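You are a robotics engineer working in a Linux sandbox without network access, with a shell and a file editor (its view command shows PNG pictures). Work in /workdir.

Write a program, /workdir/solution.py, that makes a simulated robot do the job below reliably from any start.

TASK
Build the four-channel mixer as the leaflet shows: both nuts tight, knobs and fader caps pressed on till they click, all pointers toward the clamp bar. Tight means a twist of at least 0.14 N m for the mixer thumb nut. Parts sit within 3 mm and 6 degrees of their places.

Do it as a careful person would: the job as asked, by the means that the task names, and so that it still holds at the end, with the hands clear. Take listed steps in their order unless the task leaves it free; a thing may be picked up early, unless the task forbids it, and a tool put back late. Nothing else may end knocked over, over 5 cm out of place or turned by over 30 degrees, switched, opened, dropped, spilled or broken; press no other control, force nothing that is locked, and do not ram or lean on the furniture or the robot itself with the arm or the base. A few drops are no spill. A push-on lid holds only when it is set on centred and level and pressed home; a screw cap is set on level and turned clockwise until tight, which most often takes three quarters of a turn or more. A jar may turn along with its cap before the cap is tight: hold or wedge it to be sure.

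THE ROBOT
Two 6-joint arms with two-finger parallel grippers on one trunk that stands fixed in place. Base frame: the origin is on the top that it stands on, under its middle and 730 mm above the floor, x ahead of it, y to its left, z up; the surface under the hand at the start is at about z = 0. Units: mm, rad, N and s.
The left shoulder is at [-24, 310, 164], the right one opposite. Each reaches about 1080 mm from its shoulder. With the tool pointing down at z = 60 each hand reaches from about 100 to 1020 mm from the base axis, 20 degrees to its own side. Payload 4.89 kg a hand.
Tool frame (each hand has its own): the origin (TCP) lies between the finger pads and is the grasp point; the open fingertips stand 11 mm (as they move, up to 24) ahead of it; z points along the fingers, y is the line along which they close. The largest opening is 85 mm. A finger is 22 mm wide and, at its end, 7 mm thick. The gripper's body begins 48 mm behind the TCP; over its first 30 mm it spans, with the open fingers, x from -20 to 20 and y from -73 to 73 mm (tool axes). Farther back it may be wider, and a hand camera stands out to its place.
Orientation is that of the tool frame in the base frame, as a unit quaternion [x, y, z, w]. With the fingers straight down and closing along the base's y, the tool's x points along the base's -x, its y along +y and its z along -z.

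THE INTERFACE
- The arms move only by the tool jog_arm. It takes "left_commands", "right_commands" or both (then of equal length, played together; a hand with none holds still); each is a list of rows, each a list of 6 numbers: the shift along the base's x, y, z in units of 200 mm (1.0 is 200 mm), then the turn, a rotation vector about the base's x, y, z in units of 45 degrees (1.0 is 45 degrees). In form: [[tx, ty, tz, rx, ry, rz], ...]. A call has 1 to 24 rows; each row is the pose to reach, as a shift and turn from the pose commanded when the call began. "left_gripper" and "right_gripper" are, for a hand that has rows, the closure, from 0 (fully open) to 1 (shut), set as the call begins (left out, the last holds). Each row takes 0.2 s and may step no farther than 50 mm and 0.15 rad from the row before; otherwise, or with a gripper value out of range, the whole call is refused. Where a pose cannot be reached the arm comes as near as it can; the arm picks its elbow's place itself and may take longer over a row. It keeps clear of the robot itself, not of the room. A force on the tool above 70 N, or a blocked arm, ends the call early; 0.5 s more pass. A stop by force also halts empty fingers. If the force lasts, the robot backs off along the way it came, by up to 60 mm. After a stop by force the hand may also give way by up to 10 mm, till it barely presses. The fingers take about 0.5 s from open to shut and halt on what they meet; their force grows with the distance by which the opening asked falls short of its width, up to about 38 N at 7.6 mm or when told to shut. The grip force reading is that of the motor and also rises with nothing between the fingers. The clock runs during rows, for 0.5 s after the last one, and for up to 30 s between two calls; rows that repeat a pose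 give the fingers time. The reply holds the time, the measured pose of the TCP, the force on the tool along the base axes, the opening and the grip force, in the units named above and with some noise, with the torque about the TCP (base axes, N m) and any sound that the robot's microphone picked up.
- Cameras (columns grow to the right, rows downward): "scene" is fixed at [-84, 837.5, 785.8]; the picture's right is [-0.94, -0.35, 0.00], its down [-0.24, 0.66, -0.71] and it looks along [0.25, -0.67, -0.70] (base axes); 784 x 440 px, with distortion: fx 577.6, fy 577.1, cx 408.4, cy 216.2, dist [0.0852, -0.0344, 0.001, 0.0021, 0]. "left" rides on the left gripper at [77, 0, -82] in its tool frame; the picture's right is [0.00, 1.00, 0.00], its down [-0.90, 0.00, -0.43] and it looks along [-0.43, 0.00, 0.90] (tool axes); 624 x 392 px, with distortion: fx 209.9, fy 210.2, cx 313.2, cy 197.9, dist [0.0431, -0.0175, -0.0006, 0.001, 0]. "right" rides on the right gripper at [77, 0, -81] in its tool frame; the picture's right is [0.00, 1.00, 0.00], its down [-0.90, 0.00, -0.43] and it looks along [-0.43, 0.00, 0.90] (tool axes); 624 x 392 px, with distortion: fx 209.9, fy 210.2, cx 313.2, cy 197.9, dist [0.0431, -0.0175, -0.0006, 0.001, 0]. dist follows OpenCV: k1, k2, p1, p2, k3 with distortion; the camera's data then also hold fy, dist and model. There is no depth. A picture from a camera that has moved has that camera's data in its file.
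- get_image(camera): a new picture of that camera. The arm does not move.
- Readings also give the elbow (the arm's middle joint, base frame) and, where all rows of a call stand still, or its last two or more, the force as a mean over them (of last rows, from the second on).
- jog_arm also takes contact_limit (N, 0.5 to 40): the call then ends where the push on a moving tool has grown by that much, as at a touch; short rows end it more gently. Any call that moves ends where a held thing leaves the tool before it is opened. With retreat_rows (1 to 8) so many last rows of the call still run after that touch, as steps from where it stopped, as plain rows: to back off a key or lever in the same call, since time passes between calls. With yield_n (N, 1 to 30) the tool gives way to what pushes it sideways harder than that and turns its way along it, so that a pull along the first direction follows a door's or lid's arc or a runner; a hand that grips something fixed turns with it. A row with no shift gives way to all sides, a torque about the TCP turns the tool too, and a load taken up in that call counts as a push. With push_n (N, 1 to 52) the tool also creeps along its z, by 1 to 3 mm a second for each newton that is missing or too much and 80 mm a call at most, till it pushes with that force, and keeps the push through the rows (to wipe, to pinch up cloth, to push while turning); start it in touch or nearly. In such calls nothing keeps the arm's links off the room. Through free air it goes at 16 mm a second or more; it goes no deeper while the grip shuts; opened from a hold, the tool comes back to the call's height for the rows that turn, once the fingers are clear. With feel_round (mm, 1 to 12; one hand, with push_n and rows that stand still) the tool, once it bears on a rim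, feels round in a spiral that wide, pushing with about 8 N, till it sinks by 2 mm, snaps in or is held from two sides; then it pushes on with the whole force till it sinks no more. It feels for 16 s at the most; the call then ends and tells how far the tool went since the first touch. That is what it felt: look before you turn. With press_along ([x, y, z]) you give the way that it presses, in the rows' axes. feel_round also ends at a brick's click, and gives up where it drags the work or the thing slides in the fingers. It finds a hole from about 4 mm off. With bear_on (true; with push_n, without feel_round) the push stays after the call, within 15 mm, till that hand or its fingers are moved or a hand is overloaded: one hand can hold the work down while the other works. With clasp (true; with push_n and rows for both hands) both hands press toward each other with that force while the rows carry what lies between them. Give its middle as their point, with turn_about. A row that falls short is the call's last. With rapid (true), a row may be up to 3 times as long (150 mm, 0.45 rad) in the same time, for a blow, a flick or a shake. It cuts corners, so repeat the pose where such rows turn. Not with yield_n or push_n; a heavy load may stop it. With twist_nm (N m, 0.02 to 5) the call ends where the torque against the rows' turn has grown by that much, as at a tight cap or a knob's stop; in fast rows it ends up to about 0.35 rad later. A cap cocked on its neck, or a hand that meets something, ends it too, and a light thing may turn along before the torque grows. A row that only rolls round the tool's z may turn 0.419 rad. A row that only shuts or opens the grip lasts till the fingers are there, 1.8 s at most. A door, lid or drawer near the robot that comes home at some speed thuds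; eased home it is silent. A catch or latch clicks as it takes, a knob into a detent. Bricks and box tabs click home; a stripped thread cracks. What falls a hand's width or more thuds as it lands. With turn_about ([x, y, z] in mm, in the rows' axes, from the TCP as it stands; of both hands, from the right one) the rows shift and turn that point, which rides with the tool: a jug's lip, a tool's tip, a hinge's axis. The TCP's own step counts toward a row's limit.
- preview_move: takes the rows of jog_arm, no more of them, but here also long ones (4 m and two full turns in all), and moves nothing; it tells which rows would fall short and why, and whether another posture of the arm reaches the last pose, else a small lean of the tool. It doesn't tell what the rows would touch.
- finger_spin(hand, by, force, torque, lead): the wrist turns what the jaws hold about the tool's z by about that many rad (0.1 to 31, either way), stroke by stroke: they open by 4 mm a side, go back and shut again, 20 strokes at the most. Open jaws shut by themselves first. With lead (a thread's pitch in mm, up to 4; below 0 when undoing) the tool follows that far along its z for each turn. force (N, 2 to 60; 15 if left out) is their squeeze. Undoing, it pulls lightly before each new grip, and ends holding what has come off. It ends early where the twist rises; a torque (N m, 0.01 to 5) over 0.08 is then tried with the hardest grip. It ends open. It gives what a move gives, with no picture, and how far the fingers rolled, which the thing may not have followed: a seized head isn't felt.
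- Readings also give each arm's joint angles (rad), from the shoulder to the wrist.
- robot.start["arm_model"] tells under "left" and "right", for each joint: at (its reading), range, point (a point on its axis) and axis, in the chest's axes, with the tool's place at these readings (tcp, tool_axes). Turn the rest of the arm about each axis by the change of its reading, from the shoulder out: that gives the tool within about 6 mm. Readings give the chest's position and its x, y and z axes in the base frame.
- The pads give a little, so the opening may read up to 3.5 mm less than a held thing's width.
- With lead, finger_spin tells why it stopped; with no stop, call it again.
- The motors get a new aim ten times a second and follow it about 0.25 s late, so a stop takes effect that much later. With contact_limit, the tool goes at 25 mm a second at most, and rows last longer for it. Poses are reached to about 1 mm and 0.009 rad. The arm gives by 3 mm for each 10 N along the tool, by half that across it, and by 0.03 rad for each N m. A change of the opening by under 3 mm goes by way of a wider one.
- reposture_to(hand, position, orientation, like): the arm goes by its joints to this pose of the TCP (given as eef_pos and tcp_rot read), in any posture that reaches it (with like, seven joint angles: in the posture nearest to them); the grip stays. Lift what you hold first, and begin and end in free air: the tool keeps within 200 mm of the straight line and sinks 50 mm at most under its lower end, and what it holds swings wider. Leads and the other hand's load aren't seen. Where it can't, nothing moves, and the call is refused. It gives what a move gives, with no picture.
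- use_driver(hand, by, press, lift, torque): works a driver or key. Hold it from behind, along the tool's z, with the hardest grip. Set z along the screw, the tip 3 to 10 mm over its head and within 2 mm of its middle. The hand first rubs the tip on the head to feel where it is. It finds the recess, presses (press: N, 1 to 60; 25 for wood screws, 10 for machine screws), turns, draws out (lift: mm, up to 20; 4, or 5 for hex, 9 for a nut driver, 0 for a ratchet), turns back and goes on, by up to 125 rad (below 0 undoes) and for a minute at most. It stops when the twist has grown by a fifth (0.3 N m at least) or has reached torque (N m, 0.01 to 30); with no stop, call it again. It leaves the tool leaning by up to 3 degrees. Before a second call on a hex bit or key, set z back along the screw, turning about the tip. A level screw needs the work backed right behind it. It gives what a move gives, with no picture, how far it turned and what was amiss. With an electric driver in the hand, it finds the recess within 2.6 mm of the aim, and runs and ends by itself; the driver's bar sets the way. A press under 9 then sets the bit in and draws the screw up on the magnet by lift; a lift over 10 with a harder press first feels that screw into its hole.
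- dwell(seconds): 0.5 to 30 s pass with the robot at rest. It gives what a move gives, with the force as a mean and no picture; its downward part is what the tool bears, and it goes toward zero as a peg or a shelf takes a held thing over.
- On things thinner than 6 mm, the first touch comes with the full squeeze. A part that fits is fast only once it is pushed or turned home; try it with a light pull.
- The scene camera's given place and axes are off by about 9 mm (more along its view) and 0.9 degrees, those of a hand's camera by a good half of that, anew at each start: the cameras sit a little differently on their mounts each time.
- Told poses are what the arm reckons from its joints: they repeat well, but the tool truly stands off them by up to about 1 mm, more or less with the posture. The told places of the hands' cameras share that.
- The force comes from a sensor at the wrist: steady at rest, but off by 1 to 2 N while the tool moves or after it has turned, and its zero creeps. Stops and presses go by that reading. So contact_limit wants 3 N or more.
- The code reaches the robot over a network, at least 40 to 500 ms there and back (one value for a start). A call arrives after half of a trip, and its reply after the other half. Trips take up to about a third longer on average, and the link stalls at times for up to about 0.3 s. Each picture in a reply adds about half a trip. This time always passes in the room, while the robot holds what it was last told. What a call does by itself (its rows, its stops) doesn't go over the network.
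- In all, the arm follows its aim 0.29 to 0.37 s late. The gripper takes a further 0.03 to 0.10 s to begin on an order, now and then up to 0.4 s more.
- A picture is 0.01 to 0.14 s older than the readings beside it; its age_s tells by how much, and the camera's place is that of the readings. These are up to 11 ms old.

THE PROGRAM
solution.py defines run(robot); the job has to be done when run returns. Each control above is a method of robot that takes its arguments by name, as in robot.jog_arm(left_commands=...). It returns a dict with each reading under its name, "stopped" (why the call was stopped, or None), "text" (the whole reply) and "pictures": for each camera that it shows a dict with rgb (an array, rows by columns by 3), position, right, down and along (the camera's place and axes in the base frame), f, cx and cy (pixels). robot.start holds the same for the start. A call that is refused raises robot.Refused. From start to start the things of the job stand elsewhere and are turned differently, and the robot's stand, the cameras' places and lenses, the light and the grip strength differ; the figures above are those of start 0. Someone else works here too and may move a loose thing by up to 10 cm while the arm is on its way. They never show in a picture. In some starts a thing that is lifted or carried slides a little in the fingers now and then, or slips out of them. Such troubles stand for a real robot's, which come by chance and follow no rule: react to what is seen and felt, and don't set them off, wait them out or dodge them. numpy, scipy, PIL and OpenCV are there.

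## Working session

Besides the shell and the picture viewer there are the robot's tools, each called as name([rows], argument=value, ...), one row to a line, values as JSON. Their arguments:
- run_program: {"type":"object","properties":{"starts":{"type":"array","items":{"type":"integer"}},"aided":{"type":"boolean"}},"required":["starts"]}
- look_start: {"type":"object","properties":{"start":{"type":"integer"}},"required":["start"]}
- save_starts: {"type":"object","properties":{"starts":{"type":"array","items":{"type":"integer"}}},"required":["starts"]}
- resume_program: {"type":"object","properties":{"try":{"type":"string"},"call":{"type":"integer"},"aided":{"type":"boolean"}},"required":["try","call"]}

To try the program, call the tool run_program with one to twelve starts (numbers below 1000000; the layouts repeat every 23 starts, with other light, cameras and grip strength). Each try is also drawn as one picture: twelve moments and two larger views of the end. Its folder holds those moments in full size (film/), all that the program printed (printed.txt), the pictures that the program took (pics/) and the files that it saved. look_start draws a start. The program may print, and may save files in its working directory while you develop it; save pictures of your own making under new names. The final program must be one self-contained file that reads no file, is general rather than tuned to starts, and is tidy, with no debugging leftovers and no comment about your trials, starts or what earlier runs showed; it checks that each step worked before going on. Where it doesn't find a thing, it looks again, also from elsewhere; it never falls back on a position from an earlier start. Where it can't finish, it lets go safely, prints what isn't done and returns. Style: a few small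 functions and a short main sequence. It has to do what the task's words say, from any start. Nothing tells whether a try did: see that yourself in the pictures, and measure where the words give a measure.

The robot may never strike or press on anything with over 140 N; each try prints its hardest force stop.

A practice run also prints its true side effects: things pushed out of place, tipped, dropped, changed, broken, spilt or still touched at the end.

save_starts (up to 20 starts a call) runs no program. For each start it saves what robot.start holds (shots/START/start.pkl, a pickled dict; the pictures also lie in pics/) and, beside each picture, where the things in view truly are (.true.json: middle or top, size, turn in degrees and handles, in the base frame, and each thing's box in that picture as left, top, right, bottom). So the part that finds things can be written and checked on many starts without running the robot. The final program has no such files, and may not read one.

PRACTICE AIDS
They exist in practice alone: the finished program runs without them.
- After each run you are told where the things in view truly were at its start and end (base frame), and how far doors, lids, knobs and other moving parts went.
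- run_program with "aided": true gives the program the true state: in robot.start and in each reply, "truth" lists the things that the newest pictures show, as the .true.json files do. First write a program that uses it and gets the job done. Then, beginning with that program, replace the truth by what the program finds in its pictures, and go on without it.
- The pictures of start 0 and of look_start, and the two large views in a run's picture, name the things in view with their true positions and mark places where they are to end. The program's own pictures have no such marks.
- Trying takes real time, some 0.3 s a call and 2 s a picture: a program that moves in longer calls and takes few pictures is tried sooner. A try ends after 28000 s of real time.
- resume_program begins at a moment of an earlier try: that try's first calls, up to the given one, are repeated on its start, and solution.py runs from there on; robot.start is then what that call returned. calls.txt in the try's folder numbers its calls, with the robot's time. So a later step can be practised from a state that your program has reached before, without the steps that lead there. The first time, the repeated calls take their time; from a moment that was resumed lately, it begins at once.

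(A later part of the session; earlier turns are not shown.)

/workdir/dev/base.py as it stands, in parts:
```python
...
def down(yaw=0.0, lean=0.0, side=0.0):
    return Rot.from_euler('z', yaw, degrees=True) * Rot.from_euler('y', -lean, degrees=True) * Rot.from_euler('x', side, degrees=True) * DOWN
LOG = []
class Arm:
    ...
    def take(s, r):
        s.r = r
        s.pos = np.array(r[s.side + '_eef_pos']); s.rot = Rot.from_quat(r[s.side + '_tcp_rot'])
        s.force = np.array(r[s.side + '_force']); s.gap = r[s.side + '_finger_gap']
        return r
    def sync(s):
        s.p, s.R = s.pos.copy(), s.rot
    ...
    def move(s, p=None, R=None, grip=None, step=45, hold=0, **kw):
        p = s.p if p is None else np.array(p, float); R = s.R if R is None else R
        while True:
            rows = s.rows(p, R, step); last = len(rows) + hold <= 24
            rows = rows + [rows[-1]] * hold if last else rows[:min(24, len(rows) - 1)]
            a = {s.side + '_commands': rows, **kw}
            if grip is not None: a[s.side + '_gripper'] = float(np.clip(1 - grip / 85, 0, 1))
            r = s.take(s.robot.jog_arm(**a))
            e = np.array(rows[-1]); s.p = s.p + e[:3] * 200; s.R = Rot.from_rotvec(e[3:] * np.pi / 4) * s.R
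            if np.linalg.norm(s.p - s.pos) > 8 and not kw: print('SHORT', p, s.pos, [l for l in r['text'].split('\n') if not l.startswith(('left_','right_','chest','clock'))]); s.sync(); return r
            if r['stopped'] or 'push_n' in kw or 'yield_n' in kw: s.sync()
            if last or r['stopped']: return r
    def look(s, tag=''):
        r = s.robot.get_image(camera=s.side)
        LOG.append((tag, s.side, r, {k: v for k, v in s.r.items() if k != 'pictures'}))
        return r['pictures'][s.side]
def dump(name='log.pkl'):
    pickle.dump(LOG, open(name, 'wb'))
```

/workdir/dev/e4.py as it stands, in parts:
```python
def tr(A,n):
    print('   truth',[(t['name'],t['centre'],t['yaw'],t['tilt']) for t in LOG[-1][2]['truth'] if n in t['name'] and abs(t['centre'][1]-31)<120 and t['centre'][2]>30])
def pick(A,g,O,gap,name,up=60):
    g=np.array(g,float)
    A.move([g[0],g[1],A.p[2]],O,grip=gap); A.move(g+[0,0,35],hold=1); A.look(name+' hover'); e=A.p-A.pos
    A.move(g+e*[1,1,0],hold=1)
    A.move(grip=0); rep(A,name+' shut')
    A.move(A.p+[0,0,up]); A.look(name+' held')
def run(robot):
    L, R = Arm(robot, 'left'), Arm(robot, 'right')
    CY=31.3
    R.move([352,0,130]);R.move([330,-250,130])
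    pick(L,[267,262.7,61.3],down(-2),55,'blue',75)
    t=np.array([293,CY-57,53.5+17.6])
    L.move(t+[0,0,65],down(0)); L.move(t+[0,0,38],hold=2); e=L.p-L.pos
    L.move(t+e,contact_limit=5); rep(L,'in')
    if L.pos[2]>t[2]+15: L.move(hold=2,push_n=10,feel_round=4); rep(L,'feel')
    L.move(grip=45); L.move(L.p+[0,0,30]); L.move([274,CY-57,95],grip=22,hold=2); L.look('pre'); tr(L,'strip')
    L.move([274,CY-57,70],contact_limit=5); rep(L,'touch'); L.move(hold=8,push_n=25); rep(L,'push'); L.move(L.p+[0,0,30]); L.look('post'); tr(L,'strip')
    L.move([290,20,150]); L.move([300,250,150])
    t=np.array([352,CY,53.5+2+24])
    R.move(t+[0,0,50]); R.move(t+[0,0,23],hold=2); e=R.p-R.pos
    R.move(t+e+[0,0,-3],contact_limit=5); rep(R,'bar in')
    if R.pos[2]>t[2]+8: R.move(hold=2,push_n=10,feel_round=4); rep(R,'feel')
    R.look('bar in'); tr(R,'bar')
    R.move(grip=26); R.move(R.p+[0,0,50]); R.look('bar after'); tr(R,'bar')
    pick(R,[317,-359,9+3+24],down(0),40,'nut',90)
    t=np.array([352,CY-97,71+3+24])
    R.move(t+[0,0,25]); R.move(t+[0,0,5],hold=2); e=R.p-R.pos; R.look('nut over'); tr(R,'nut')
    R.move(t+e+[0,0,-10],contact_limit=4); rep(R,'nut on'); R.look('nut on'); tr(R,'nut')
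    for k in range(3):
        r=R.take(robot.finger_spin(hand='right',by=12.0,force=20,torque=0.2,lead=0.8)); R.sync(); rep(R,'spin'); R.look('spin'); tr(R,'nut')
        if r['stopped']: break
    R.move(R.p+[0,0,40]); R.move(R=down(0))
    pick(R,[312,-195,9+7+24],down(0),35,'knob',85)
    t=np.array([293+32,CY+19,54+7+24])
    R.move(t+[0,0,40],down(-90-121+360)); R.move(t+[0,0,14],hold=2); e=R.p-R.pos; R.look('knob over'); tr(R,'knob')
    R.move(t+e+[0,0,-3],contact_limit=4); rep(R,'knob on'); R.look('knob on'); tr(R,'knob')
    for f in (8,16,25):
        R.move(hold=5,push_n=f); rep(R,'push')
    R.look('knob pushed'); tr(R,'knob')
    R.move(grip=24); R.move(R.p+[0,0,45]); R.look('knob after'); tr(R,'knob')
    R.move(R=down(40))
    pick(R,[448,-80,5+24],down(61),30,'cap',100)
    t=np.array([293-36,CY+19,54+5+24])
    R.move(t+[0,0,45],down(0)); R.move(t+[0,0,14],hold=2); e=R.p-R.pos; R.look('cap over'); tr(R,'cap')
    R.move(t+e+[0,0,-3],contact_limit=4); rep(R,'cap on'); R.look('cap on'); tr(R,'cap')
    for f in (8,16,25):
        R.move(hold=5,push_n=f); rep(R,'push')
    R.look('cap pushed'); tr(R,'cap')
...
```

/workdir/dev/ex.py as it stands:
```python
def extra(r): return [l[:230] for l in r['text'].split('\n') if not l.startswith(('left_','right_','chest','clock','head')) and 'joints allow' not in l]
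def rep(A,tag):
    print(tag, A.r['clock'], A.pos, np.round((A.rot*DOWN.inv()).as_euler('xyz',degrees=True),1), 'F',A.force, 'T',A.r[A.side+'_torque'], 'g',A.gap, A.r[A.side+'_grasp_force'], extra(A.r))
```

View /workdir/view/a.png

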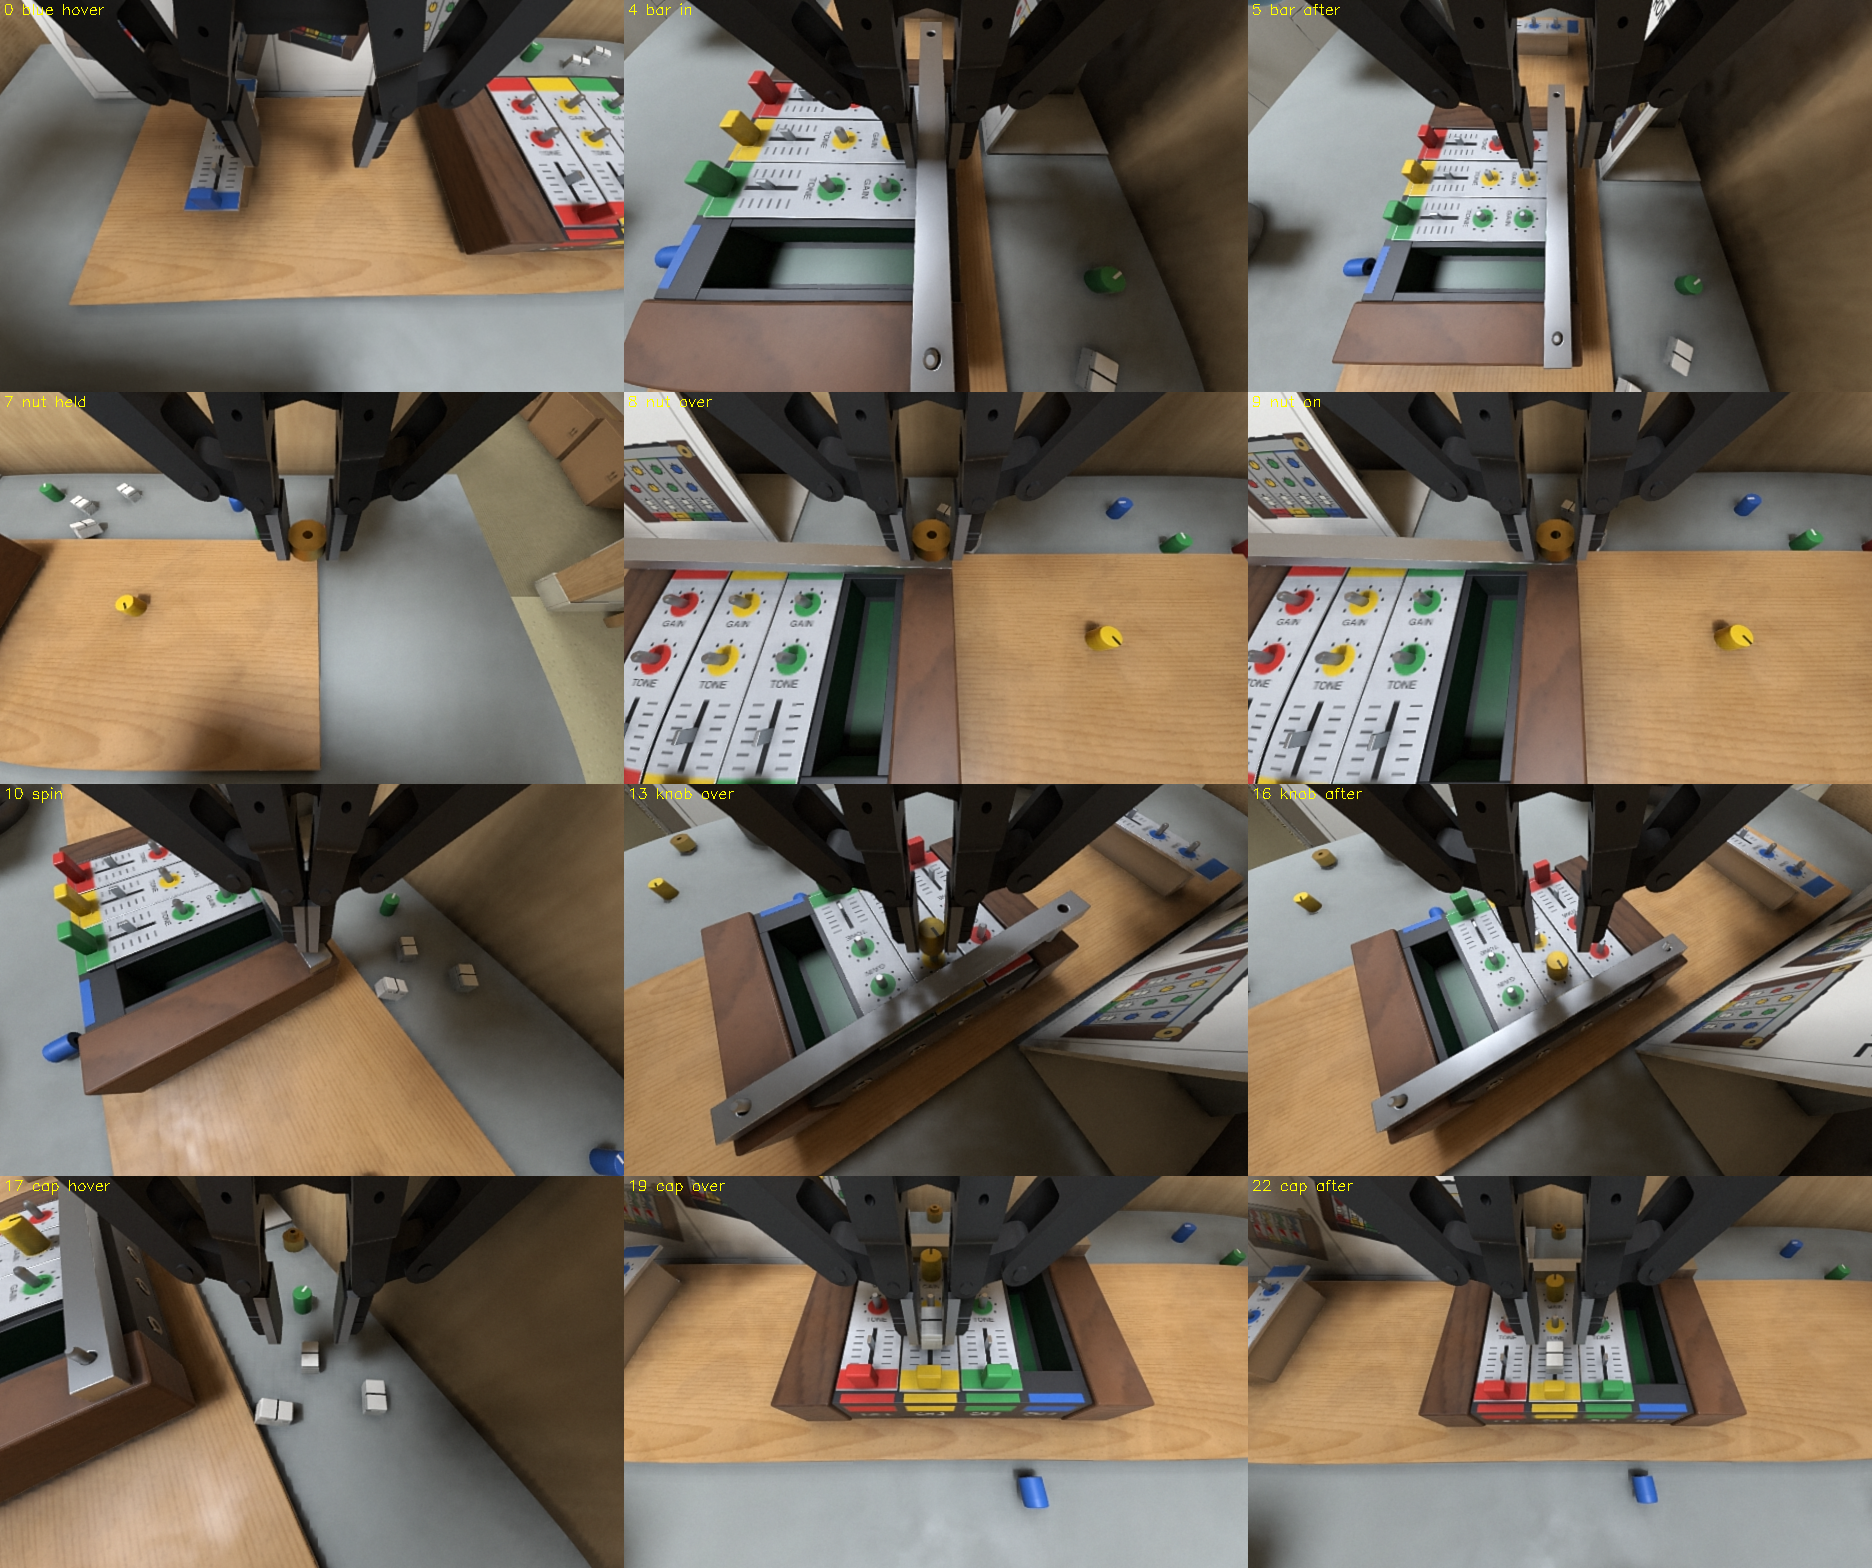

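```bash
cd /workdir; python3 - <<'E'
s=open('dev/e4.py').read()
head=s[:s.index('def run')]
open('dev/e5.py','w').write(head+'''
def run(robot):
    L, R = Arm(robot, 'left'), Arm(robot, 'right')
    CY=31.3
    R.move([352,0,130]);R.move([330,-250,130])
    L.move([267,263,150],down(0),grip=55); L.move([267,263,100],hold=1); L.look('b')
    b=[t for t in LOG[-1][2]['truth'] if t['name']=='blue channel strip'][0]; print(b)
    pick(L,[b['centre'][0],b['centre'][1]-0.3,61.3],down(b['yaw']+90),55,'blue',75)
    t=np.array([293,CY-57,53.5+17.6])
    L.move(t+[0,0,65],down(0)); L.move(t+[0,0,38],hold=2); e=L.p-L.pos
    L.move(t+e,contact_limit=5); rep(L,'in')
    if L.pos[2]>t[2]+15: L.move(hold=2,push_n=10,feel_round=4); rep(L,'feel')
    L.move(grip=45); L.move(L.p+[0,0,30]); L.move([274,CY-57,95],grip=16,hold=2); L.look('pre'); tr(L,'strip')
    L.move([274,CY-57,70],contact_limit=5); rep(L,'touch'); L.move(hold=4,push_n=25); rep(L,'push'); L.move(L.p+[0,0,30]); L.look('post'); tr(L,'strip')
    L.move([290,20,150]); L.move([300,250,150])
    t=np.array([352,CY-0.5,53.5+2+24])
    R.move(t+[0,0,50],down(89.9)); R.move(t+[0,0,23],hold=2); e=R.p-R.pos; rep(R,'over'); R.look('bar over')
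    R.move(t+e+[0,0,-3],contact_limit=5); rep(R,'bar in')
    if R.pos[2]>t[2]+8: R.move(hold=2,push_n=10,feel_round=4); rep(R,'feel')
    R.look('bar in'); tr(R,'bar')
    R.move(grip=26); R.move(R.p+[0,0,50]); R.look('bar after'); tr(R,'bar')
    pick(R,[317,-359,9+3+24],down(0),40,'nut',90)
    t=np.array([352,CY-97,71+3+24])
    R.move(t+[0,0,25],down(150)); R.move(t+[0,0,8],hold=2); e=R.p-R.pos; R.look('nut over'); tr(R,'nut')
    R.move(t+e+[0,0,-10],contact_limit=4); rep(R,'nut on'); R.look('nut on'); tr(R,'nut')
    for k in range(3):
        rows=[[0,0,0,0,0,-0.3*(i+1)/(np.pi/4)] for i in range(5)]
        R.take(robot.jog_arm(right_commands=rows,push_n=5)); R.sync(); rep(R,'turn'); R.look('turn'); tr(R,'nut')
    if R.pos[2]<97:
        for k in range(2):
            r=R.take(robot.finger_spin(hand='right',by=6.2,force=20,torque=0.2,lead=1.0)); R.sync(); rep(R,'spin'); R.look('spin'); tr(R,'nut')
            if r['stopped']: break
    dump()
''')
E
sed -i 's/> 8 and not kw/> 15 and not kw/' dev/base.py; cat dev/base.py dev/ex.py dev/e5.py > solution.py
```

```text
(no output)
```

resume_program(try="runs/006_start0", call=75, aided=true)

```text
start 0: the program ran to its end; ended at 179 s after 55 calls; force stops 0; side effects: mix case is still touched; picture: runs/008_start0/film.png
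truly, at the start (base frame, mm): red channel strip middle [293.0, 331.0, 35.0], turned -88.0 degrees; yellow channel strip middle [293.0, 195.0, 35.0], turned -91.0 degrees; green channel strip middle [290.0, 471.0, 31.0], turned 17.0 degrees; blue channel strip middle [293.0, 263.0, 35.0], turned -92.0 degrees; clamp bar middle [217.0, -230.0, 14.0], turned -90.0 degrees; mixer thumb nut middle [317.0, -359.0, 16.0], turned -100.0 degrees; red mixer knob middle [403.0, -379.0, 9.0], turned -26.0 degrees; yellow mixer knob middle [312.0, -195.0, 18.0], turned 121.0 degrees; green mixer knob middle [469.0, -30.0, 9.0], turned -57.0 degrees; green mixer knob middle [406.0, -304.0, 9.0], turned -91.0 degrees; blue mixer knob middle [454.0, -267.0, 9.0], turned 5.0 degrees; blue mixer knob middle [171.0, -18.0, 8.0], turned 94.0 degrees; fader cap middle [448.0, -80.0, 7.0], turned 151.0 degrees; fader cap middle [408.0, -104.0, 11.0], turned 64.0 degrees; fader cap middle [470.0, -127.0, 7.0], turned 147.0 degrees; fader cap middle [153.0, -217.0, 7.0], turned -77.0 degrees
truly, at the end (base frame, mm): red channel strip middle [293.0, 89.0, 46.0], turned -90.0 degrees; yellow channel strip middle [293.0, 51.0, 46.0], turned -90.0 degrees; green channel strip middle [293.0, 13.0, 46.0], turned -90.0 degrees; blue channel strip middle [293.0, -25.0, 46.0], turned -90.0 degrees; clamp bar middle [353.0, 33.0, 59.0], turned -90.0 degrees; mixer thumb nut middle [328.0, -263.0, 16.0], turned -55.0 degrees; red mixer knob middle [403.0, -379.0, 9.0], turned -26.0 degrees; yellow mixer knob middle [312.0, -195.0, 18.0], turned 121.0 degrees; green mixer knob middle [469.0, -30.0, 9.0], turned -57.0 degrees; green mixer knob middle [406.0, -304.0, 9.0], turned -91.0 degrees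; blue mixer knob middle [454.0, -267.0, 9.0], turned 5.0 degrees; blue mixer knob middle [171.0, -18.0, 8.0], turned 94.0 degrees; fader cap middle [448.0, -80.0, 7.0], turned 151.0 degrees; fader cap middle [409.0, -105.0, 11.0], turned 62.0 degrees; fader cap middle [470.0, -127.0, 7.0], turned 147.0 degrees; fader cap middle [153.0, -217.0, 7.0], turned -77.0 degrees
truly, parts that move: sliding door slides from 0 (shut) to 970 (open) mm: 970 at the start, 970 to 970 on the way, 970 at the end
 row's line, as far along as the tool got"]
push 135.6 [275.  -26.3  78.4] [-0.5 -0.5 -0.1] F [-3.4  2.4 25.4] T [0.14, 0.15, 0.03] g 16.7 1.4 []
   truth [('red channel strip', [293.0, 89.0, 46.0], -90.0, 0), ('yellow channel strip', [293.0, 51.0, 46.0], -90.0, 0), ('green channel strip', [293.0, 13.0, 46.0], -90.0, 0), ('blue channel strip', [293.0, -25.0, 46.0], -90.0, 0)]
over 144.0 [351.8  31.3 101.2] [-0.2  0.1 89.8] F [-0.2  0.5 -0.6] T [-0.06, -0.02, 0.0] g 16.1 37.7 []
bar in 145.7 [352.2  31.1  97.1] [-0.2 -0.  89.7] F [-0.1 -0.3 -1.1] T [0.02, -0.05, -0.03] g 16.1 37.7 ["stopped in row 1 (right hand): the force on the tool changed by as much as was asked; the commanded pose now lies on the row's line, as far along as the tool got"]
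feel 150.0 [353.3  30.8  80. ] [-0.  -3.4 90.3] F [-0.2 -0.9  0.4] T [0.15, -0.06, 0.0] g 16.1 37.6 ['the right tool went since the first touch: [1.0, -0.4, -10.8]', 'stopped in row 3 (right hand): it sank and bears again, or is held from two sides; the commanded pose is now the measured one']
   truth [('clamp bar', [353.0, 33.0, 59.0], -90.0, 0)]
   truth [('clamp bar', [353.0, 33.0, 59.0], -90.0, 0)]
nut shut 160.5 [ 316.5 -359.2   36.1] [ 0.  -0.2 -0.1] F [-2.7  4.9  0.5] T [-0.75, -0.4, -0.04] g 21.6 38.4 []
SHORT [352.  -65.7 123. ] [ 336.  -199.3  124.2] ["right joints allow a turn about the tool's z of: [4.189, -1.92]", 'stopped in row 12 (right hand): the held thing left the tool; the commanded pose is now the measured one']
   truth []
nut on 169.1 [352.3 -66.1  95.1] [-0.1  0.1 81.1] F [0.  0.4 1.6] T [-0.03, -0.03, 0.01] g 0.0 29.3 ["stopped in row 1 (right hand): the force on the tool changed by as much as was asked; the commanded pose now lies on the row's line, as far along as the tool got"]
   truth []
turn 171.5 [352.  -65.7  95.2] [ 0.1  0.  -5. ] F [-3.5  7.8  4.2] T [-0.78, -0.34, -0.05] g 0.0 29.2 []
   truth []
turn 173.7 [352.4 -65.7  95.1] [ -0.2  -0.  -90.8] F [-5.4 10.7  5.1] T [-1.6, -0.64, -0.08] g 0.0 28.9 []
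   truth []
turn 175.6 [352.3 -66.2  95.1] [  -0.5    0.  -142.3] F [-5.8 13.2  4.9] T [-1.75, -0.74, -0.11] g 0.0 29.1 ['right hand out of reach, approached as far as the arm can: row 4 (row 4: joint 6 at its end (1 is at the shoulder); short by 0.0 mm and 0.297 rad)']
   truth []
spin 178.3 [352.6 -66.7  95.2] [  -0.4    0.  -141.9] F [-5.5 12.4  1.8] T [-1.82, -0.77, -0.11] g 0.0 29.1 ['fingers rolled: 0.0', 'strokes: 0', 'stopped: the jaws are shut, and hold nothing']
   truth []
```

```bash
cd /workdir; D=$(ls -d runs/* | tail -1); echo $D; head -c -2000 $D/printed.txt;  tail -n +100 $D/calls.txt | tr '\n' ';'
```

```text
runs/008_start0
{'name': 'blue channel strip', 'centre': [313.0, 328.0, 35.0], 'size': [37.0, 134.0, 52.0], 'yaw': -91.0, 'tilt': 0, 'foot_top_z': [9.0, 61.0]}
blue shut 113.5 [312.9 327.4  61.8] [ 0.  -0.1 -0.9] F [0.  0.5 0.4] T [-0.06, -0.02, 0.01] g 36.7 38.0 []
in 120.5 [293.3 -25.5 101.2] [0.  0.  0.2] F [ 0.2  0.4 -1.3] T [0.0, 0.04, -0.02] g 36.7 38.1 ["stopped in row 1 (left hand): the force on the tool changed by as much as was asked; the commanded pose now lies on the row's line, as far along as the tool got"]
feel 128.0 [292.5 -24.5  77.6] [-0.3 -0.6 -0.1] F [ 0.8 -0.3  0. ] T [0.06, 0.04, -0.02] g 36.7 37.3 ['the left tool went since the first touch: [-0.7, 0.9, 0.2]', 'stopped in row 3 (left hand): it sank and bears again, or is held from two sides; the commanded pose is now the measured one']
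   truth [('red channel strip', [293.0, 89.0, 46.0], -90.0, 0), ('yellow channel strip', [293.0, 51.0, 46.0], -90.0, 0), ('green channel strip', [293.0, 13.0, 46.0], -90.0, 0), ('blue channel strip', [293.0, -25.0, 46.0], -90.0, 0)]
touch 133.7 [275.1 -26.2  78.9] [-0.3 -0.5 -0.1] F [ 0.  -0.3  0.8] T [0.0, -0.06, 0.02] g 16.1 0.0 ["stopped in row 1 (left hand): the force on the tool changed by as much as was asked; the commanded pose now lies on the row's line, as far along as the tool got"]
push 135.6 [275.  -26.3  78.4] [-0.5 -0.5 -0.1] F [-3.4  2.4 25.4] T [0.14, 0.15, 0.03] g 16.7 1.4 []
   truth [('red channel strip', [293.0, 89.0, 46.0], -90.0, 0), ('yellow channel strip', [293.0, 51.0, 46.0], -90.0, 0), ('green channel strip', [293.0, 13.0, 46.0], -90.0, 0), ('blue channel strip', [293.0, -25.0, 46.0], -90.0, 0)]
over 144.0 [351.8  31.3 101.2] [-0.2  0.1 89.8] F [-0.2  0.5 -0.6] T [-0.06, -0.02, 0.0] g 16.1 37.7 []
bar in 145.7 [352100 138.1 s jog_arm;101 140.2 s jog_arm;102 142.6 s jog_arm;103 144.0 s jog_arm;104 144.2 s get_image;105 145.7 s jog_arm;106 150.0 s jog_arm;107 150.2 s get_image;108 151.6 s jog_arm;109 152.8 s jog_arm;110 153.0 s get_image;111 156.4 s jog_arm;112 157.8 s jog_arm;113 158.0 s get_image;114 159.3 s jog_arm;115 160.5 s jog_arm;116 161.7 s jog_arm;117 162.0 s get_image;118 165.2 s jog_arm;119 167.2 s jog_arm;120 167.4 s get_image;121 169.1 s jog_arm;122 169.3 s get_image;123 171.5 s jog_arm;124 171.7 s get_image;125 173.7 s jog_arm;126 173.9 s get_image;127 175.6 s jog_arm;128 175.9 s get_image;129 178.3 s finger_spin;130 178.5 s get_image;
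```

```bash
cd /workdir; python3 - <<'E'
s=open('dev/e4.py').read()
head=s[:s.index('def run')]
open('dev/e6.py','w').write(head+'''
def run(robot):
    L, R = Arm(robot, 'left'), Arm(robot, 'right')
    CY=31.3
    R.move(R.p+[0,0,30]); R.move([328,-263,125],down(0))
    pick(R,[328,-263,9+3+24],down(0),40,'nut',90)
    t=np.array([352.3,CY-97,71+3+24])
    R.move(t+[0,0,25],down(150)); R.move(t+[0,0,8],hold=2); e=R.p-R.pos; R.look('nut over'); tr(R,'nut')
    if R.gap<10: dump(); return
    R.move(t+e+[0,0,-10],contact_limit=4); rep(R,'nut on'); R.look('nut on'); tr(R,'nut')
    for k in range(3):
        rows=[[0,0,0,0,0,-0.3*(i+1)/(np.pi/4)] for i in range(5)]
        R.take(robot.jog_arm(right_commands=rows,push_n=5)); R.sync(); rep(R,'turn'); R.look('turn'); tr(R,'nut')
    for k in range(3):
        r=R.take(robot.finger_spin(hand='right',by=6.2,force=20,torque=0.2,lead=1.0)); R.sync(); rep(R,'spin'); R.look('spin'); tr(R,'nut')
        if r['stopped']: break
    dump()
''')
E
cat dev/base.py dev/ex.py dev/e6.py > solution.py
```

```text
(no output)
```

resume_program(try="runs/008_start0", call=130, aided=true)

```text
start 0: the program ran to its end; ended at 211 s after 12 calls; force stops 0; side effects: none; picture: runs/009_start0/film.png
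truly, at the start (base frame, mm): red channel strip middle [293.0, 331.0, 35.0], turned -88.0 degrees; yellow channel strip middle [293.0, 195.0, 35.0], turned -91.0 degrees; green channel strip middle [290.0, 471.0, 31.0], turned 17.0 degrees; blue channel strip middle [293.0, 263.0, 35.0], turned -92.0 degrees; clamp bar middle [217.0, -230.0, 14.0], turned -90.0 degrees; mixer thumb nut middle [317.0, -359.0, 16.0], turned -100.0 degrees; red mixer knob middle [403.0, -379.0, 9.0], turned -26.0 degrees; yellow mixer knob middle [312.0, -195.0, 18.0], turned 121.0 degrees; green mixer knob middle [469.0, -30.0, 9.0], turned -57.0 degrees; green mixer knob middle [406.0, -304.0, 9.0], turned -91.0 degrees; blue mixer knob middle [454.0, -267.0, 9.0], turned 5.0 degrees; blue mixer knob middle [171.0, -18.0, 8.0], turned 94.0 degrees; fader cap middle [448.0, -80.0, 7.0], turned 151.0 degrees; fader cap middle [408.0, -104.0, 11.0], turned 64.0 degrees; fader cap middle [470.0, -127.0, 7.0], turned 147.0 degrees; fader cap middle [153.0, -217.0, 7.0], turned -77.0 degrees
truly, at the end (base frame, mm): red channel strip middle [293.0, 89.0, 46.0], turned -90.0 degrees; yellow channel strip middle [293.0, 51.0, 46.0], turned -90.0 degrees; green channel strip middle [293.0, 13.0, 46.0], turned -90.0 degrees; blue channel strip middle [293.0, -25.0, 46.0], turned -90.0 degrees; clamp bar middle [354.0, 33.0, 59.0], turned -90.0 degrees; mixer thumb nut middle [476.0, 74.0, 9.0], turned 44.0 degrees; red mixer knob middle [403.0, -379.0, 9.0], turned -26.0 degrees; red mixer knob middle [94.0, -293.0, 9.0], turned 161.0 degrees; yellow mixer knob middle [312.0, -195.0, 18.0], turned 121.0 degrees; yellow mixer knob middle [72.0, -143.0, 9.0], turned -79.0 degrees;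 green mixer knob middle [469.0, -30.0, 9.0], turned -57.0 degrees; blue mixer knob middle [454.0, -267.0, 9.0], turned 5.0 degrees; blue mixer knob middle [171.0, -18.0, 8.0], turned 94.0 degrees; fader cap middle [448.0, -80.0, 7.0], turned 151.0 degrees; fader cap middle [409.0, -106.0, 11.0], turned 59.0 degrees; fader cap middle [470.0, -127.0, 7.0], turned 147.0 degrees
truly, parts that move: sliding door slides from 0 (shut) to 970 (open) mm: 970 at the start, 970 to 970 on the way, 970 at the end
nut shut 202.8 [ 327.8 -262.2   35.9] [0.  0.  0.1] F [-2.8  7.8  1.7] T [-1.13, -0.39, -0.06] g 0.0 30.9 []
   truth []
```

```bash
cd /workdir; D=$(ls -d runs/* | tail -1); echo $D; head -c -2000 $D/printed.txt;  tail -n +130 $D/calls.txt | tr '\n' ';'
```

```text
runs/009_start0
130 193.6 s get_image;131 194.8 s jog_arm;132 197.4 s jog_arm;133 198.6 s jog_arm;134 200.0 s jog_arm;135 200.2 s get_image;136 201.5 s jog_arm;137 202.8 s jog_arm;138 204.0 s jog_arm;139 204.2 s get_image;140 208.9 s jog_arm;141 210.3 s jog_arm;142 210.6 s get_image;
```

```bash
cd /workdir; python3 - <<'E'
s=open('dev/e4.py').read()
head=s[:s.index('def run')]
open('dev/e6.py','w').write(head+'''
def run(robot):
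    L, R = Arm(robot, 'left'), Arm(robot, 'right')
    CY=31.3
    for k in range(3):
        R.move([330,-250,150],down(0),grip=40); R.look('find'); tr(R,'bar')
        b=[t for t in LOG[-1][2]['truth'] if 'nut' in t['name'] and t['centre'][0]>100][0]; print(b)
        pick(R,np.array(b['centre'])+[0,0,20],down(0),40,'nut',90)
        t=np.array([352.3,CY-97,71+3+24])
        R.move(t+[0,0,25],down(150))
        if R.gap>10: break
    R.move(t+[0,0,8],hold=2); e=R.p-R.pos; R.look('nut over'); tr(R,'nut')
    R.move(t+e+[0,0,-10],contact_limit=4); rep(R,'nut on'); R.look('nut on'); tr(R,'nut')
    for k in range(3):
        rows=[[0,0,0,0,0,-0.3*(i+1)/(np.pi/4)] for i in range(5)]
        R.take(robot.jog_arm(right_commands=rows,push_n=5)); R.sync(); rep(R,'turn'); R.look('turn'); tr(R,'nut')
    for k in range(3):
        r=R.take(robot.finger_spin(hand='right',by=6.2,force=20,torque=0.2,lead=1.0)); R.sync(); rep(R,'spin'); R.look('spin'); tr(R,'nut')
        if r['stopped']: break
    dump()
''')
E
cat dev/base.py dev/ex.py dev/e6.py > solution.py
```

```text
(no output)
```

resume_program(try="runs/008_start0", call=110, aided=true)

```text
start 0: the program ran to its end; ended at 261 s after 26 calls; force stops 0; side effects: none; picture: runs/010_start0/film.png
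truly, at the start (base frame, mm): red channel strip middle [293.0, 331.0, 35.0], turned -88.0 degrees; yellow channel strip middle [293.0, 195.0, 35.0], turned -91.0 degrees; green channel strip middle [290.0, 471.0, 31.0], turned 17.0 degrees; blue channel strip middle [293.0, 263.0, 35.0], turned -92.0 degrees; clamp bar middle [217.0, -230.0, 14.0], turned -90.0 degrees; mixer thumb nut middle [317.0, -359.0, 16.0], turned -100.0 degrees; red mixer knob middle [403.0, -379.0, 9.0], turned -26.0 degrees; yellow mixer knob middle [312.0, -195.0, 18.0], turned 121.0 degrees; green mixer knob middle [469.0, -30.0, 9.0], turned -57.0 degrees; green mixer knob middle [406.0, -304.0, 9.0], turned -91.0 degrees; blue mixer knob middle [454.0, -267.0, 9.0], turned 5.0 degrees; blue mixer knob middle [171.0, -18.0, 8.0], turned 94.0 degrees; fader cap middle [448.0, -80.0, 7.0], turned 151.0 degrees; fader cap middle [408.0, -104.0, 11.0], turned 64.0 degrees; fader cap middle [470.0, -127.0, 7.0], turned 147.0 degrees; fader cap middle [153.0, -217.0, 7.0], turned -77.0 degrees
truly, at the end (base frame, mm): red channel strip middle [293.0, 88.0, 46.0], turned -91.0 degrees; yellow channel strip middle [292.0, 50.0, 46.0], turned -91.0 degrees; green channel strip middle [291.0, 12.0, 46.0], turned -91.0 degrees; blue channel strip middle [290.0, -26.0, 46.0], turned -91.0 degrees; clamp bar middle [351.0, 30.0, 59.0], turned -91.0 degrees; mixer thumb nut middle [350.0, -66.0, 73.0], turned 162.0 degrees; mixer thumb nut middle [-8.0, -118.0, 7.0], turned -57.0 degrees; red mixer knob middle [403.0, -379.0, 9.0], turned -26.0 degrees; yellow mixer knob middle [312.0, -195.0, 18.0], turned 121.0 degrees; yellow mixer knob middle [72.0, -143.0, 9.0], turned -79.0 degrees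; green mixer knob middle [469.0, -30.0, 9.0], turned -57.0 degrees; blue mixer knob middle [454.0, -267.0, 9.0], turned 5.0 degrees; blue mixer knob middle [171.0, -18.0, 8.0], turned 94.0 degrees; fader cap middle [448.0, -80.0, 7.0], turned 151.0 degrees; fader cap middle [409.0, -106.0, 11.0], turned 59.0 degrees; fader cap middle [470.0, -127.0, 7.0], turned 147.0 degrees
truly, parts that move: sliding door slides from 0 (shut) to 970 (open) mm: 970 at the start, 970 to 970 on the way, 970 at the end
   truth [('clamp bar', [353.0, 33.0, 59.0], -90.0, 0)]
{'name': 'mixer thumb nut', 'centre': [317.0, -359.0, 16.0], 'size': [22.0, 22.0, 14.0], 'yaw': -100.0, 'tilt': 0, 'foot_top_z': [9.0, 23.0]}
nut shut 162.7 [ 317.  -359.    36.2] [-0.1 -0.1  0.1] F [-2.   4.7  0.9] T [-0.72, -0.32, -0.05] g 21.6 37.9 []
   truth [('mixer thumb nut', [351.0, -65.0, 86.0], 50.0, 0)]
nut on 172.2 [352.9 -65.1  98.1] [-1.0e-01 -3.0e-01  1.5e+02] F [0.2 0.9 0. ] T [-0.03, -0.1, 0.0] g 21.6 38.0 ["stopped in row 1 (right hand): the force on the tool changed by as much as was asked; the commanded pose now lies on the row's line, as far along as the tool got"]
   truth [('mixer thumb nut', [352.0, -65.0, 78.0], 49.0, 0)]
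turn 174.3 [352.5 -65.   95.6] [ 0.1 -0.1 63.7] F [-2.   3.6  3.6] T [-0.54, -0.22, 0.0] g 21.6 37.8 []
   truth [('mixer thumb nut', [352.0, -65.0, 76.0], -38.0, 0)]
turn 176.6 [352.3 -64.7  95.3] [  0.2   0.  -21.9] F [-4.7 12.   4. ] T [-1.24, -0.5, -0.05] g 21.6 38.3 []
   truth [('mixer thumb nut', [352.0, -65.0, 75.0], -124.0, 0)]
turn 179.0 [352.7 -64.5  95.1] [   0.    0. -108.] F [-7.7 16.7  4.5] T [-1.89, -0.84, -0.08] g 21.6 37.7 []
   truth [('mixer thumb nut', [352.0, -65.0, 75.0], 150.0, 0)]
spin 206.2 [352.5 -65.3  93.7] [  -0.     0.2 -103.2] F [-6.  13.8  1.1] T [-2.03, -0.85, -0.12] g 32.3 0.0 ['fingers rolled: 6.196', 'strokes: 3']
   truth [('mixer thumb nut', [352.0, -65.0, 74.0], 153.0, 0)]
spin 233.4 [351.7 -65.7  92.8] [ -0.3   0.4 -98.5] F [-5.9 13.2  1.3] T [-1.95, -0.84, -0.1] g 32.3 0.0 ['fingers rolled: 6.196', 'strokes: 3']
   truth [('mixer thumb nut', [351.0, -66.0, 74.0], 158.0, 0)]
spin 260.6 [350.4 -66.1  91.9] [ -0.    0.2 -93.9] F [-5.9 13.5  1.3] T [-1.98, -0.83, -0.12] g 31.9 0.1 ['fingers rolled: 6.196', 'strokes: 3']
   truth [('mixer thumb nut', [350.0, -66.0, 73.0], 162.0, 0)]
```

```bash
cd /workdir; D=$(ls -d runs/* | tail -1); echo $D; head -c -2000 $D/printed.txt;  tail -n +110 $D/calls.txt | tr '\n' ';'
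```

```text
runs/010_start0
110 153.0 s get_image;111 156.5 s jog_arm;112 156.8 s get_image;113 158.4 s jog_arm;114 159.8 s jog_arm;115 160.2 s get_image;116 161.5 s jog_arm;117 162.7 s jog_arm;118 163.9 s jog_arm;119 164.1 s get_image;120 168.9 s jog_arm;121 170.3 s jog_arm;122 170.6 s get_image;123 172.2 s jog_arm;124 172.4 s get_image;125 174.3 s jog_arm;126 174.6 s get_image;127 176.6 s jog_arm;128 176.8 s get_image;129 179.0 s jog_arm;130 179.3 s get_image;131 206.2 s finger_spin;132 206.5 s get_image;133 233.4 s finger_spin;134 233.7 s get_image;135 260.6 s finger_spin;136 260.8 s get_image;
```

```bash
cd /workdir; python3 - <<'E'
s=open('dev/e4.py').read()
head=s[:s.index('def run')]
open('dev/e7.py','w').write(head+'''
def roll(A,ang,dz=0,step=0.41,**kw):
    n=int(np.ceil(abs(ang)/step))
    rows=[[0,0,dz/200*(i+1)/n,0,0,ang*(i+1)/n/(np.pi/4)] for i in range(n)]
    r=A.take(A.robot.jog_arm(right_commands=rows,**kw))
    if r['stopped'] or 'push_n' in kw: A.sync()
    else: A.p=A.p+[0,0,dz]; A.R=Rot.from_rotvec([0,0,ang])*A.R
    return r
def run(robot):
    L, R = Arm(robot, 'left'), Arm(robot, 'right')
    CY=31.3
    for k in range(3):
        R.move([330,-250,150],down(0),grip=40); R.look('find'); tr(R,'bar')
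        b=[t for t in LOG[-1][2]['truth'] if 'nut' in t['name'] and t['centre'][0]>100][0]; print(b)
        pick(R,np.array(b['centre'])+[0,0,20],down(0),40,'nut',90)
        t=np.array([352.5,CY-96.5,71+3+24])
        R.move(t+[0,0,25],down(150))
        if R.gap>10: break
    R.move(t+[0,0,8],hold=2); e=R.p-R.pos
    R.move(t+[0,0,-10],contact_limit=4); rep(R,'nut on')
    R.move(hold=2,push_n=6); rep(R,'push')
    try:
        roll(R,-4.8,push_n=4); rep(R,'first')
        for k in range(9):
            R.move(grip=31); roll(R,4.8); R.move(grip=19); rep(R,'shut')
            r=roll(R,-4.8,-0.6,twist_nm=0.15); rep(R,'turn')
            if k%3==0 or r['stopped']: R.look('turn'); tr(R,'nut')
            if r['stopped']: break
    except robot.Refused as e: print(e)
    for k in range(2):
        r=R.take(robot.finger_spin(hand='right',by=4,force=20,torque=0.22,lead=0.8)); R.sync(); rep(R,'spin'); R.look('spin'); tr(R,'nut')
    R.move(R.p+[0,0,40]); tr(R,'strip')
    for name,xy,sy,dyaw,err in (('yellow mixer knob',312,19,20,0),('green mixer knob',406,-19,0,2.5)):
        S=[t for t in LOG[-1][2]['truth'] if name.split()[0]+' channel' in t['name']][0]
        R.move([330,-250,130],down(0),grip=35); R.look('find')
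        b=min([t for t in LOG[-1][2]['truth'] if name in t['name']],key=lambda t:abs(t['centre'][0]-xy)); print(b)
        y0=float(np.clip((b['yaw']+90+180)%360-180,-60,60))
        pick(R,np.array(b['centre'])+[0,0,22],down(y0),35,'knob',95)
        t=np.array([S['centre'][0]+32.3+err,S['centre'][1]-0.5,54+7+24])
        R.move(t+[0,0,40],down(y0+(S['yaw']-b['yaw']+dyaw+180)%360-180)); R.move(t+[0,0,14],hold=3); R.look('knob over'); tr(R,'knob')
        R.move(t+[0,0,-3],contact_limit=4); rep(R,'knob on'); R.look('knob on'); tr(R,'knob')
        if R.pos[2]>t[2]+7: R.move(hold=2,push_n=10,feel_round=3); rep(R,'feel')
        R.move(hold=5,push_n=15); rep(R,'push'); R.look('knob pushed'); tr(R,'knob')
        if dyaw: roll(R,-np.radians(dyaw),step=0.05,push_n=12); rep(R,'turned')
        R.move(grip=24); R.move(R.p+[0,0,45],hold=1); R.look('knob after'); tr(R,'knob')
    dump()
''')
E
cat dev/base.py dev/ex.py dev/e7.py > solution.py
```

```text
(no output)
```

resume_program(try="runs/008_start0", call=110, aided=true)

```text
start 0: the program ran to its end; ended at 344 s after 97 calls; force stops 0; side effects: none; picture: runs/011_start0/film.png
truly, at the start (base frame, mm): red channel strip middle [293.0, 331.0, 35.0], turned -88.0 degrees; yellow channel strip middle [293.0, 195.0, 35.0], turned -91.0 degrees; green channel strip middle [290.0, 471.0, 31.0], turned 17.0 degrees; blue channel strip middle [293.0, 263.0, 35.0], turned -92.0 degrees; clamp bar middle [217.0, -230.0, 14.0], turned -90.0 degrees; mixer thumb nut middle [317.0, -359.0, 16.0], turned -100.0 degrees; red mixer knob middle [403.0, -379.0, 9.0], turned -26.0 degrees; yellow mixer knob middle [312.0, -195.0, 18.0], turned 121.0 degrees; green mixer knob middle [469.0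, -30.0, 9.0], turned -57.0 degrees; green mixer knob middle [406.0, -304.0, 9.0], turned -91.0 degrees; blue mixer knob middle [454.0, -267.0, 9.0], turned 5.0 degrees; blue mixer knob middle [171.0, -18.0, 8.0], turned 94.0 degrees; fader cap middle [448.0, -80.0, 7.0], turned 151.0 degrees; fader cap middle [408.0, -104.0, 11.0], turned 64.0 degrees; fader cap middle [470.0, -127.0, 7.0], turned 147.0 degrees; fader cap middle [153.0, -217.0, 7.0], turned -77.0 degrees
truly, at the end (base frame, mm): red channel strip middle [294.0, 88.0, 46.0], turned -91.0 degrees; yellow channel strip middle [293.0, 50.0, 46.0], turned -91.0 degrees; green channel strip middle [292.0, 12.0, 46.0], turned -91.0 degrees; blue channel strip middle [291.0, -26.0, 46.0], turned -91.0 degrees; clamp bar middle [352.0, 30.0, 59.0], turned -91.0 degrees; mixer thumb nut middle [351.0, -66.0, 71.0], turned 18.0 degrees; red mixer knob middle [403.0, -379.0, 9.0], turned -26.0 degrees; yellow mixer knob middle [325.0, 50.0, 63.0], turned -71.0 degrees; green mixer knob middle [333.0, 10.0, 67.0], turned -83.0 degrees; green mixer knob middle [406.0, -304.0, 9.0], turned -91.0 degrees; blue mixer knob middle [454.0, -267.0, 9.0], turned 5.0 degrees; blue mixer knob middle [171.0, -18.0, 8.0], turned 94.0 degrees; fader cap middle [448.0, -80.0, 7.0], turned 151.0 degrees; fader cap middle [409.0, -106.0, 11.0], turned 58.0 degrees; fader cap middle [470.0, -127.0, 7.0], turned 147.0 degrees; fader cap middle [153.0, -217.0, 7.0], turned -77.0 degrees
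truly, parts that move: sliding door slides from 0 (shut) to 970 (open) mm: 970 at the start, 970 to 970 on the way, 970 at the end
, 'stopped: the twist at the wrist rose to the torque asked for']
   truth [('mixer thumb nut', [351.0, -66.0, 71.0], 18.0, 0)]
   truth [('red channel strip', [294.0, 88.0, 46.0], -91.0, 0), ('yellow channel strip', [293.0, 50.0, 46.0], -91.0, 0), ('green channel strip', [292.0, 12.0, 46.0], -91.0, 0), ('blue channel strip', [291.0, -26.0, 46.0], -91.0, 0)]
{'name': 'yellow mixer knob', 'centre': [312.0, -195.0, 18.0], 'size': [16.0, 16.0, 17.0], 'yaw': 121.0, 'tilt': 0, 'foot_top_z': [9.0, 26.0]}
knob shut 302.7 [ 312.6 -195.3   40.5] [ -0.1  -0.1 -60.1] F [-4.6 10.9  1.5] T [-1.62, -0.67, -0.09] g 16.1 38.0 []
   truth [('yellow mixer knob', [324.0, 50.0, 77.0], -71.0, 2)]
knob on 313.2 [325.1  49.9  85.2] [-2.000e-01 -1.000e-01  1.078e+02] F [ 0.  -0.1  0.9] T [0.04, -0.07, 0.03] g 16.1 37.6 ['heard: snap', "stopped in row 1 (right hand): the force on the tool changed by as much as was asked; the commanded pose now lies on the row's line, as far along as the tool got"]
   truth [('yellow mixer knob', [325.0, 50.0, 63.0], -71.0, 2)]
push 315.6 [325.1  50.   85.1] [-1.000e-01 -2.000e-01  1.078e+02] F [-3.2 -3.5 15.6] T [-0.06, 0.02, 0.02] g 16.1 37.6 []
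   truth [('yellow mixer knob', [325.0, 50.0, 63.0], -71.0, 1)]
turned 318.2 [325.3  50.2  84. ] [ 0.1 -0.4 88.1] F [-3.2  1.6 10.3] T [-0.17, -0.05, 0.1] g 15.2 37.5 []
   truth [('yellow mixer knob', [325.0, 50.0, 63.0], -71.0, 0)]
{'name': 'green mixer knob', 'centre': [469.0, -30.0, 9.0], 'size': [16.0, 16.0, 17.0], 'yaw': -57.0, 'tilt': 0, 'foot_top_z': [0.0, 17.0]}
knob shut 331.0 [469.2 -30.4  27. ] [-0.   0.4 32.9] F [-2.   4.5  0.4] T [-0.65, -0.28, -0.02] g 16.1 37.9 []
   truth [('yellow mixer knob', [325.0, 50.0, 63.0], -71.0, 0), ('green mixer knob', [327.0, 11.0, 76.0], -65.0, 0)]
knob on 338.1 [326.9  10.9  91.4] [-0.   0.1 -1.3] F [0.3 0.  0.9] T [0.03, -0.01, -0.01] g 15.2 37.8 ["stopped in row 1 (right hand): the force on the tool changed by as much as was asked; the commanded pose now lies on the row's line, as far along as the tool got"]
   truth [('yellow mixer knob', [325.0, 50.0, 63.0], -71.0, 0), ('green mixer knob', [327.0, 11.0, 73.0], -66.0, 0)]
push 340.4 [327.   11.3  91. ] [ 0.1  0.  -1.3] F [ 0.4 -0.9 14.4] T [0.02, 0.03, -0.01] g 15.2 37.2 []
   truth [('yellow mixer knob', [325.0, 50.0, 63.0], -71.0, 0), ('green mixer knob', [327.0, 11.0, 73.0], -66.0, 0)]
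   truth [('yellow mixer knob', [325.0, 50.0, 63.0], -71.0, 0), ('green mixer knob', [333.0, 10.0, 67.0], -83.0, 60)]
```

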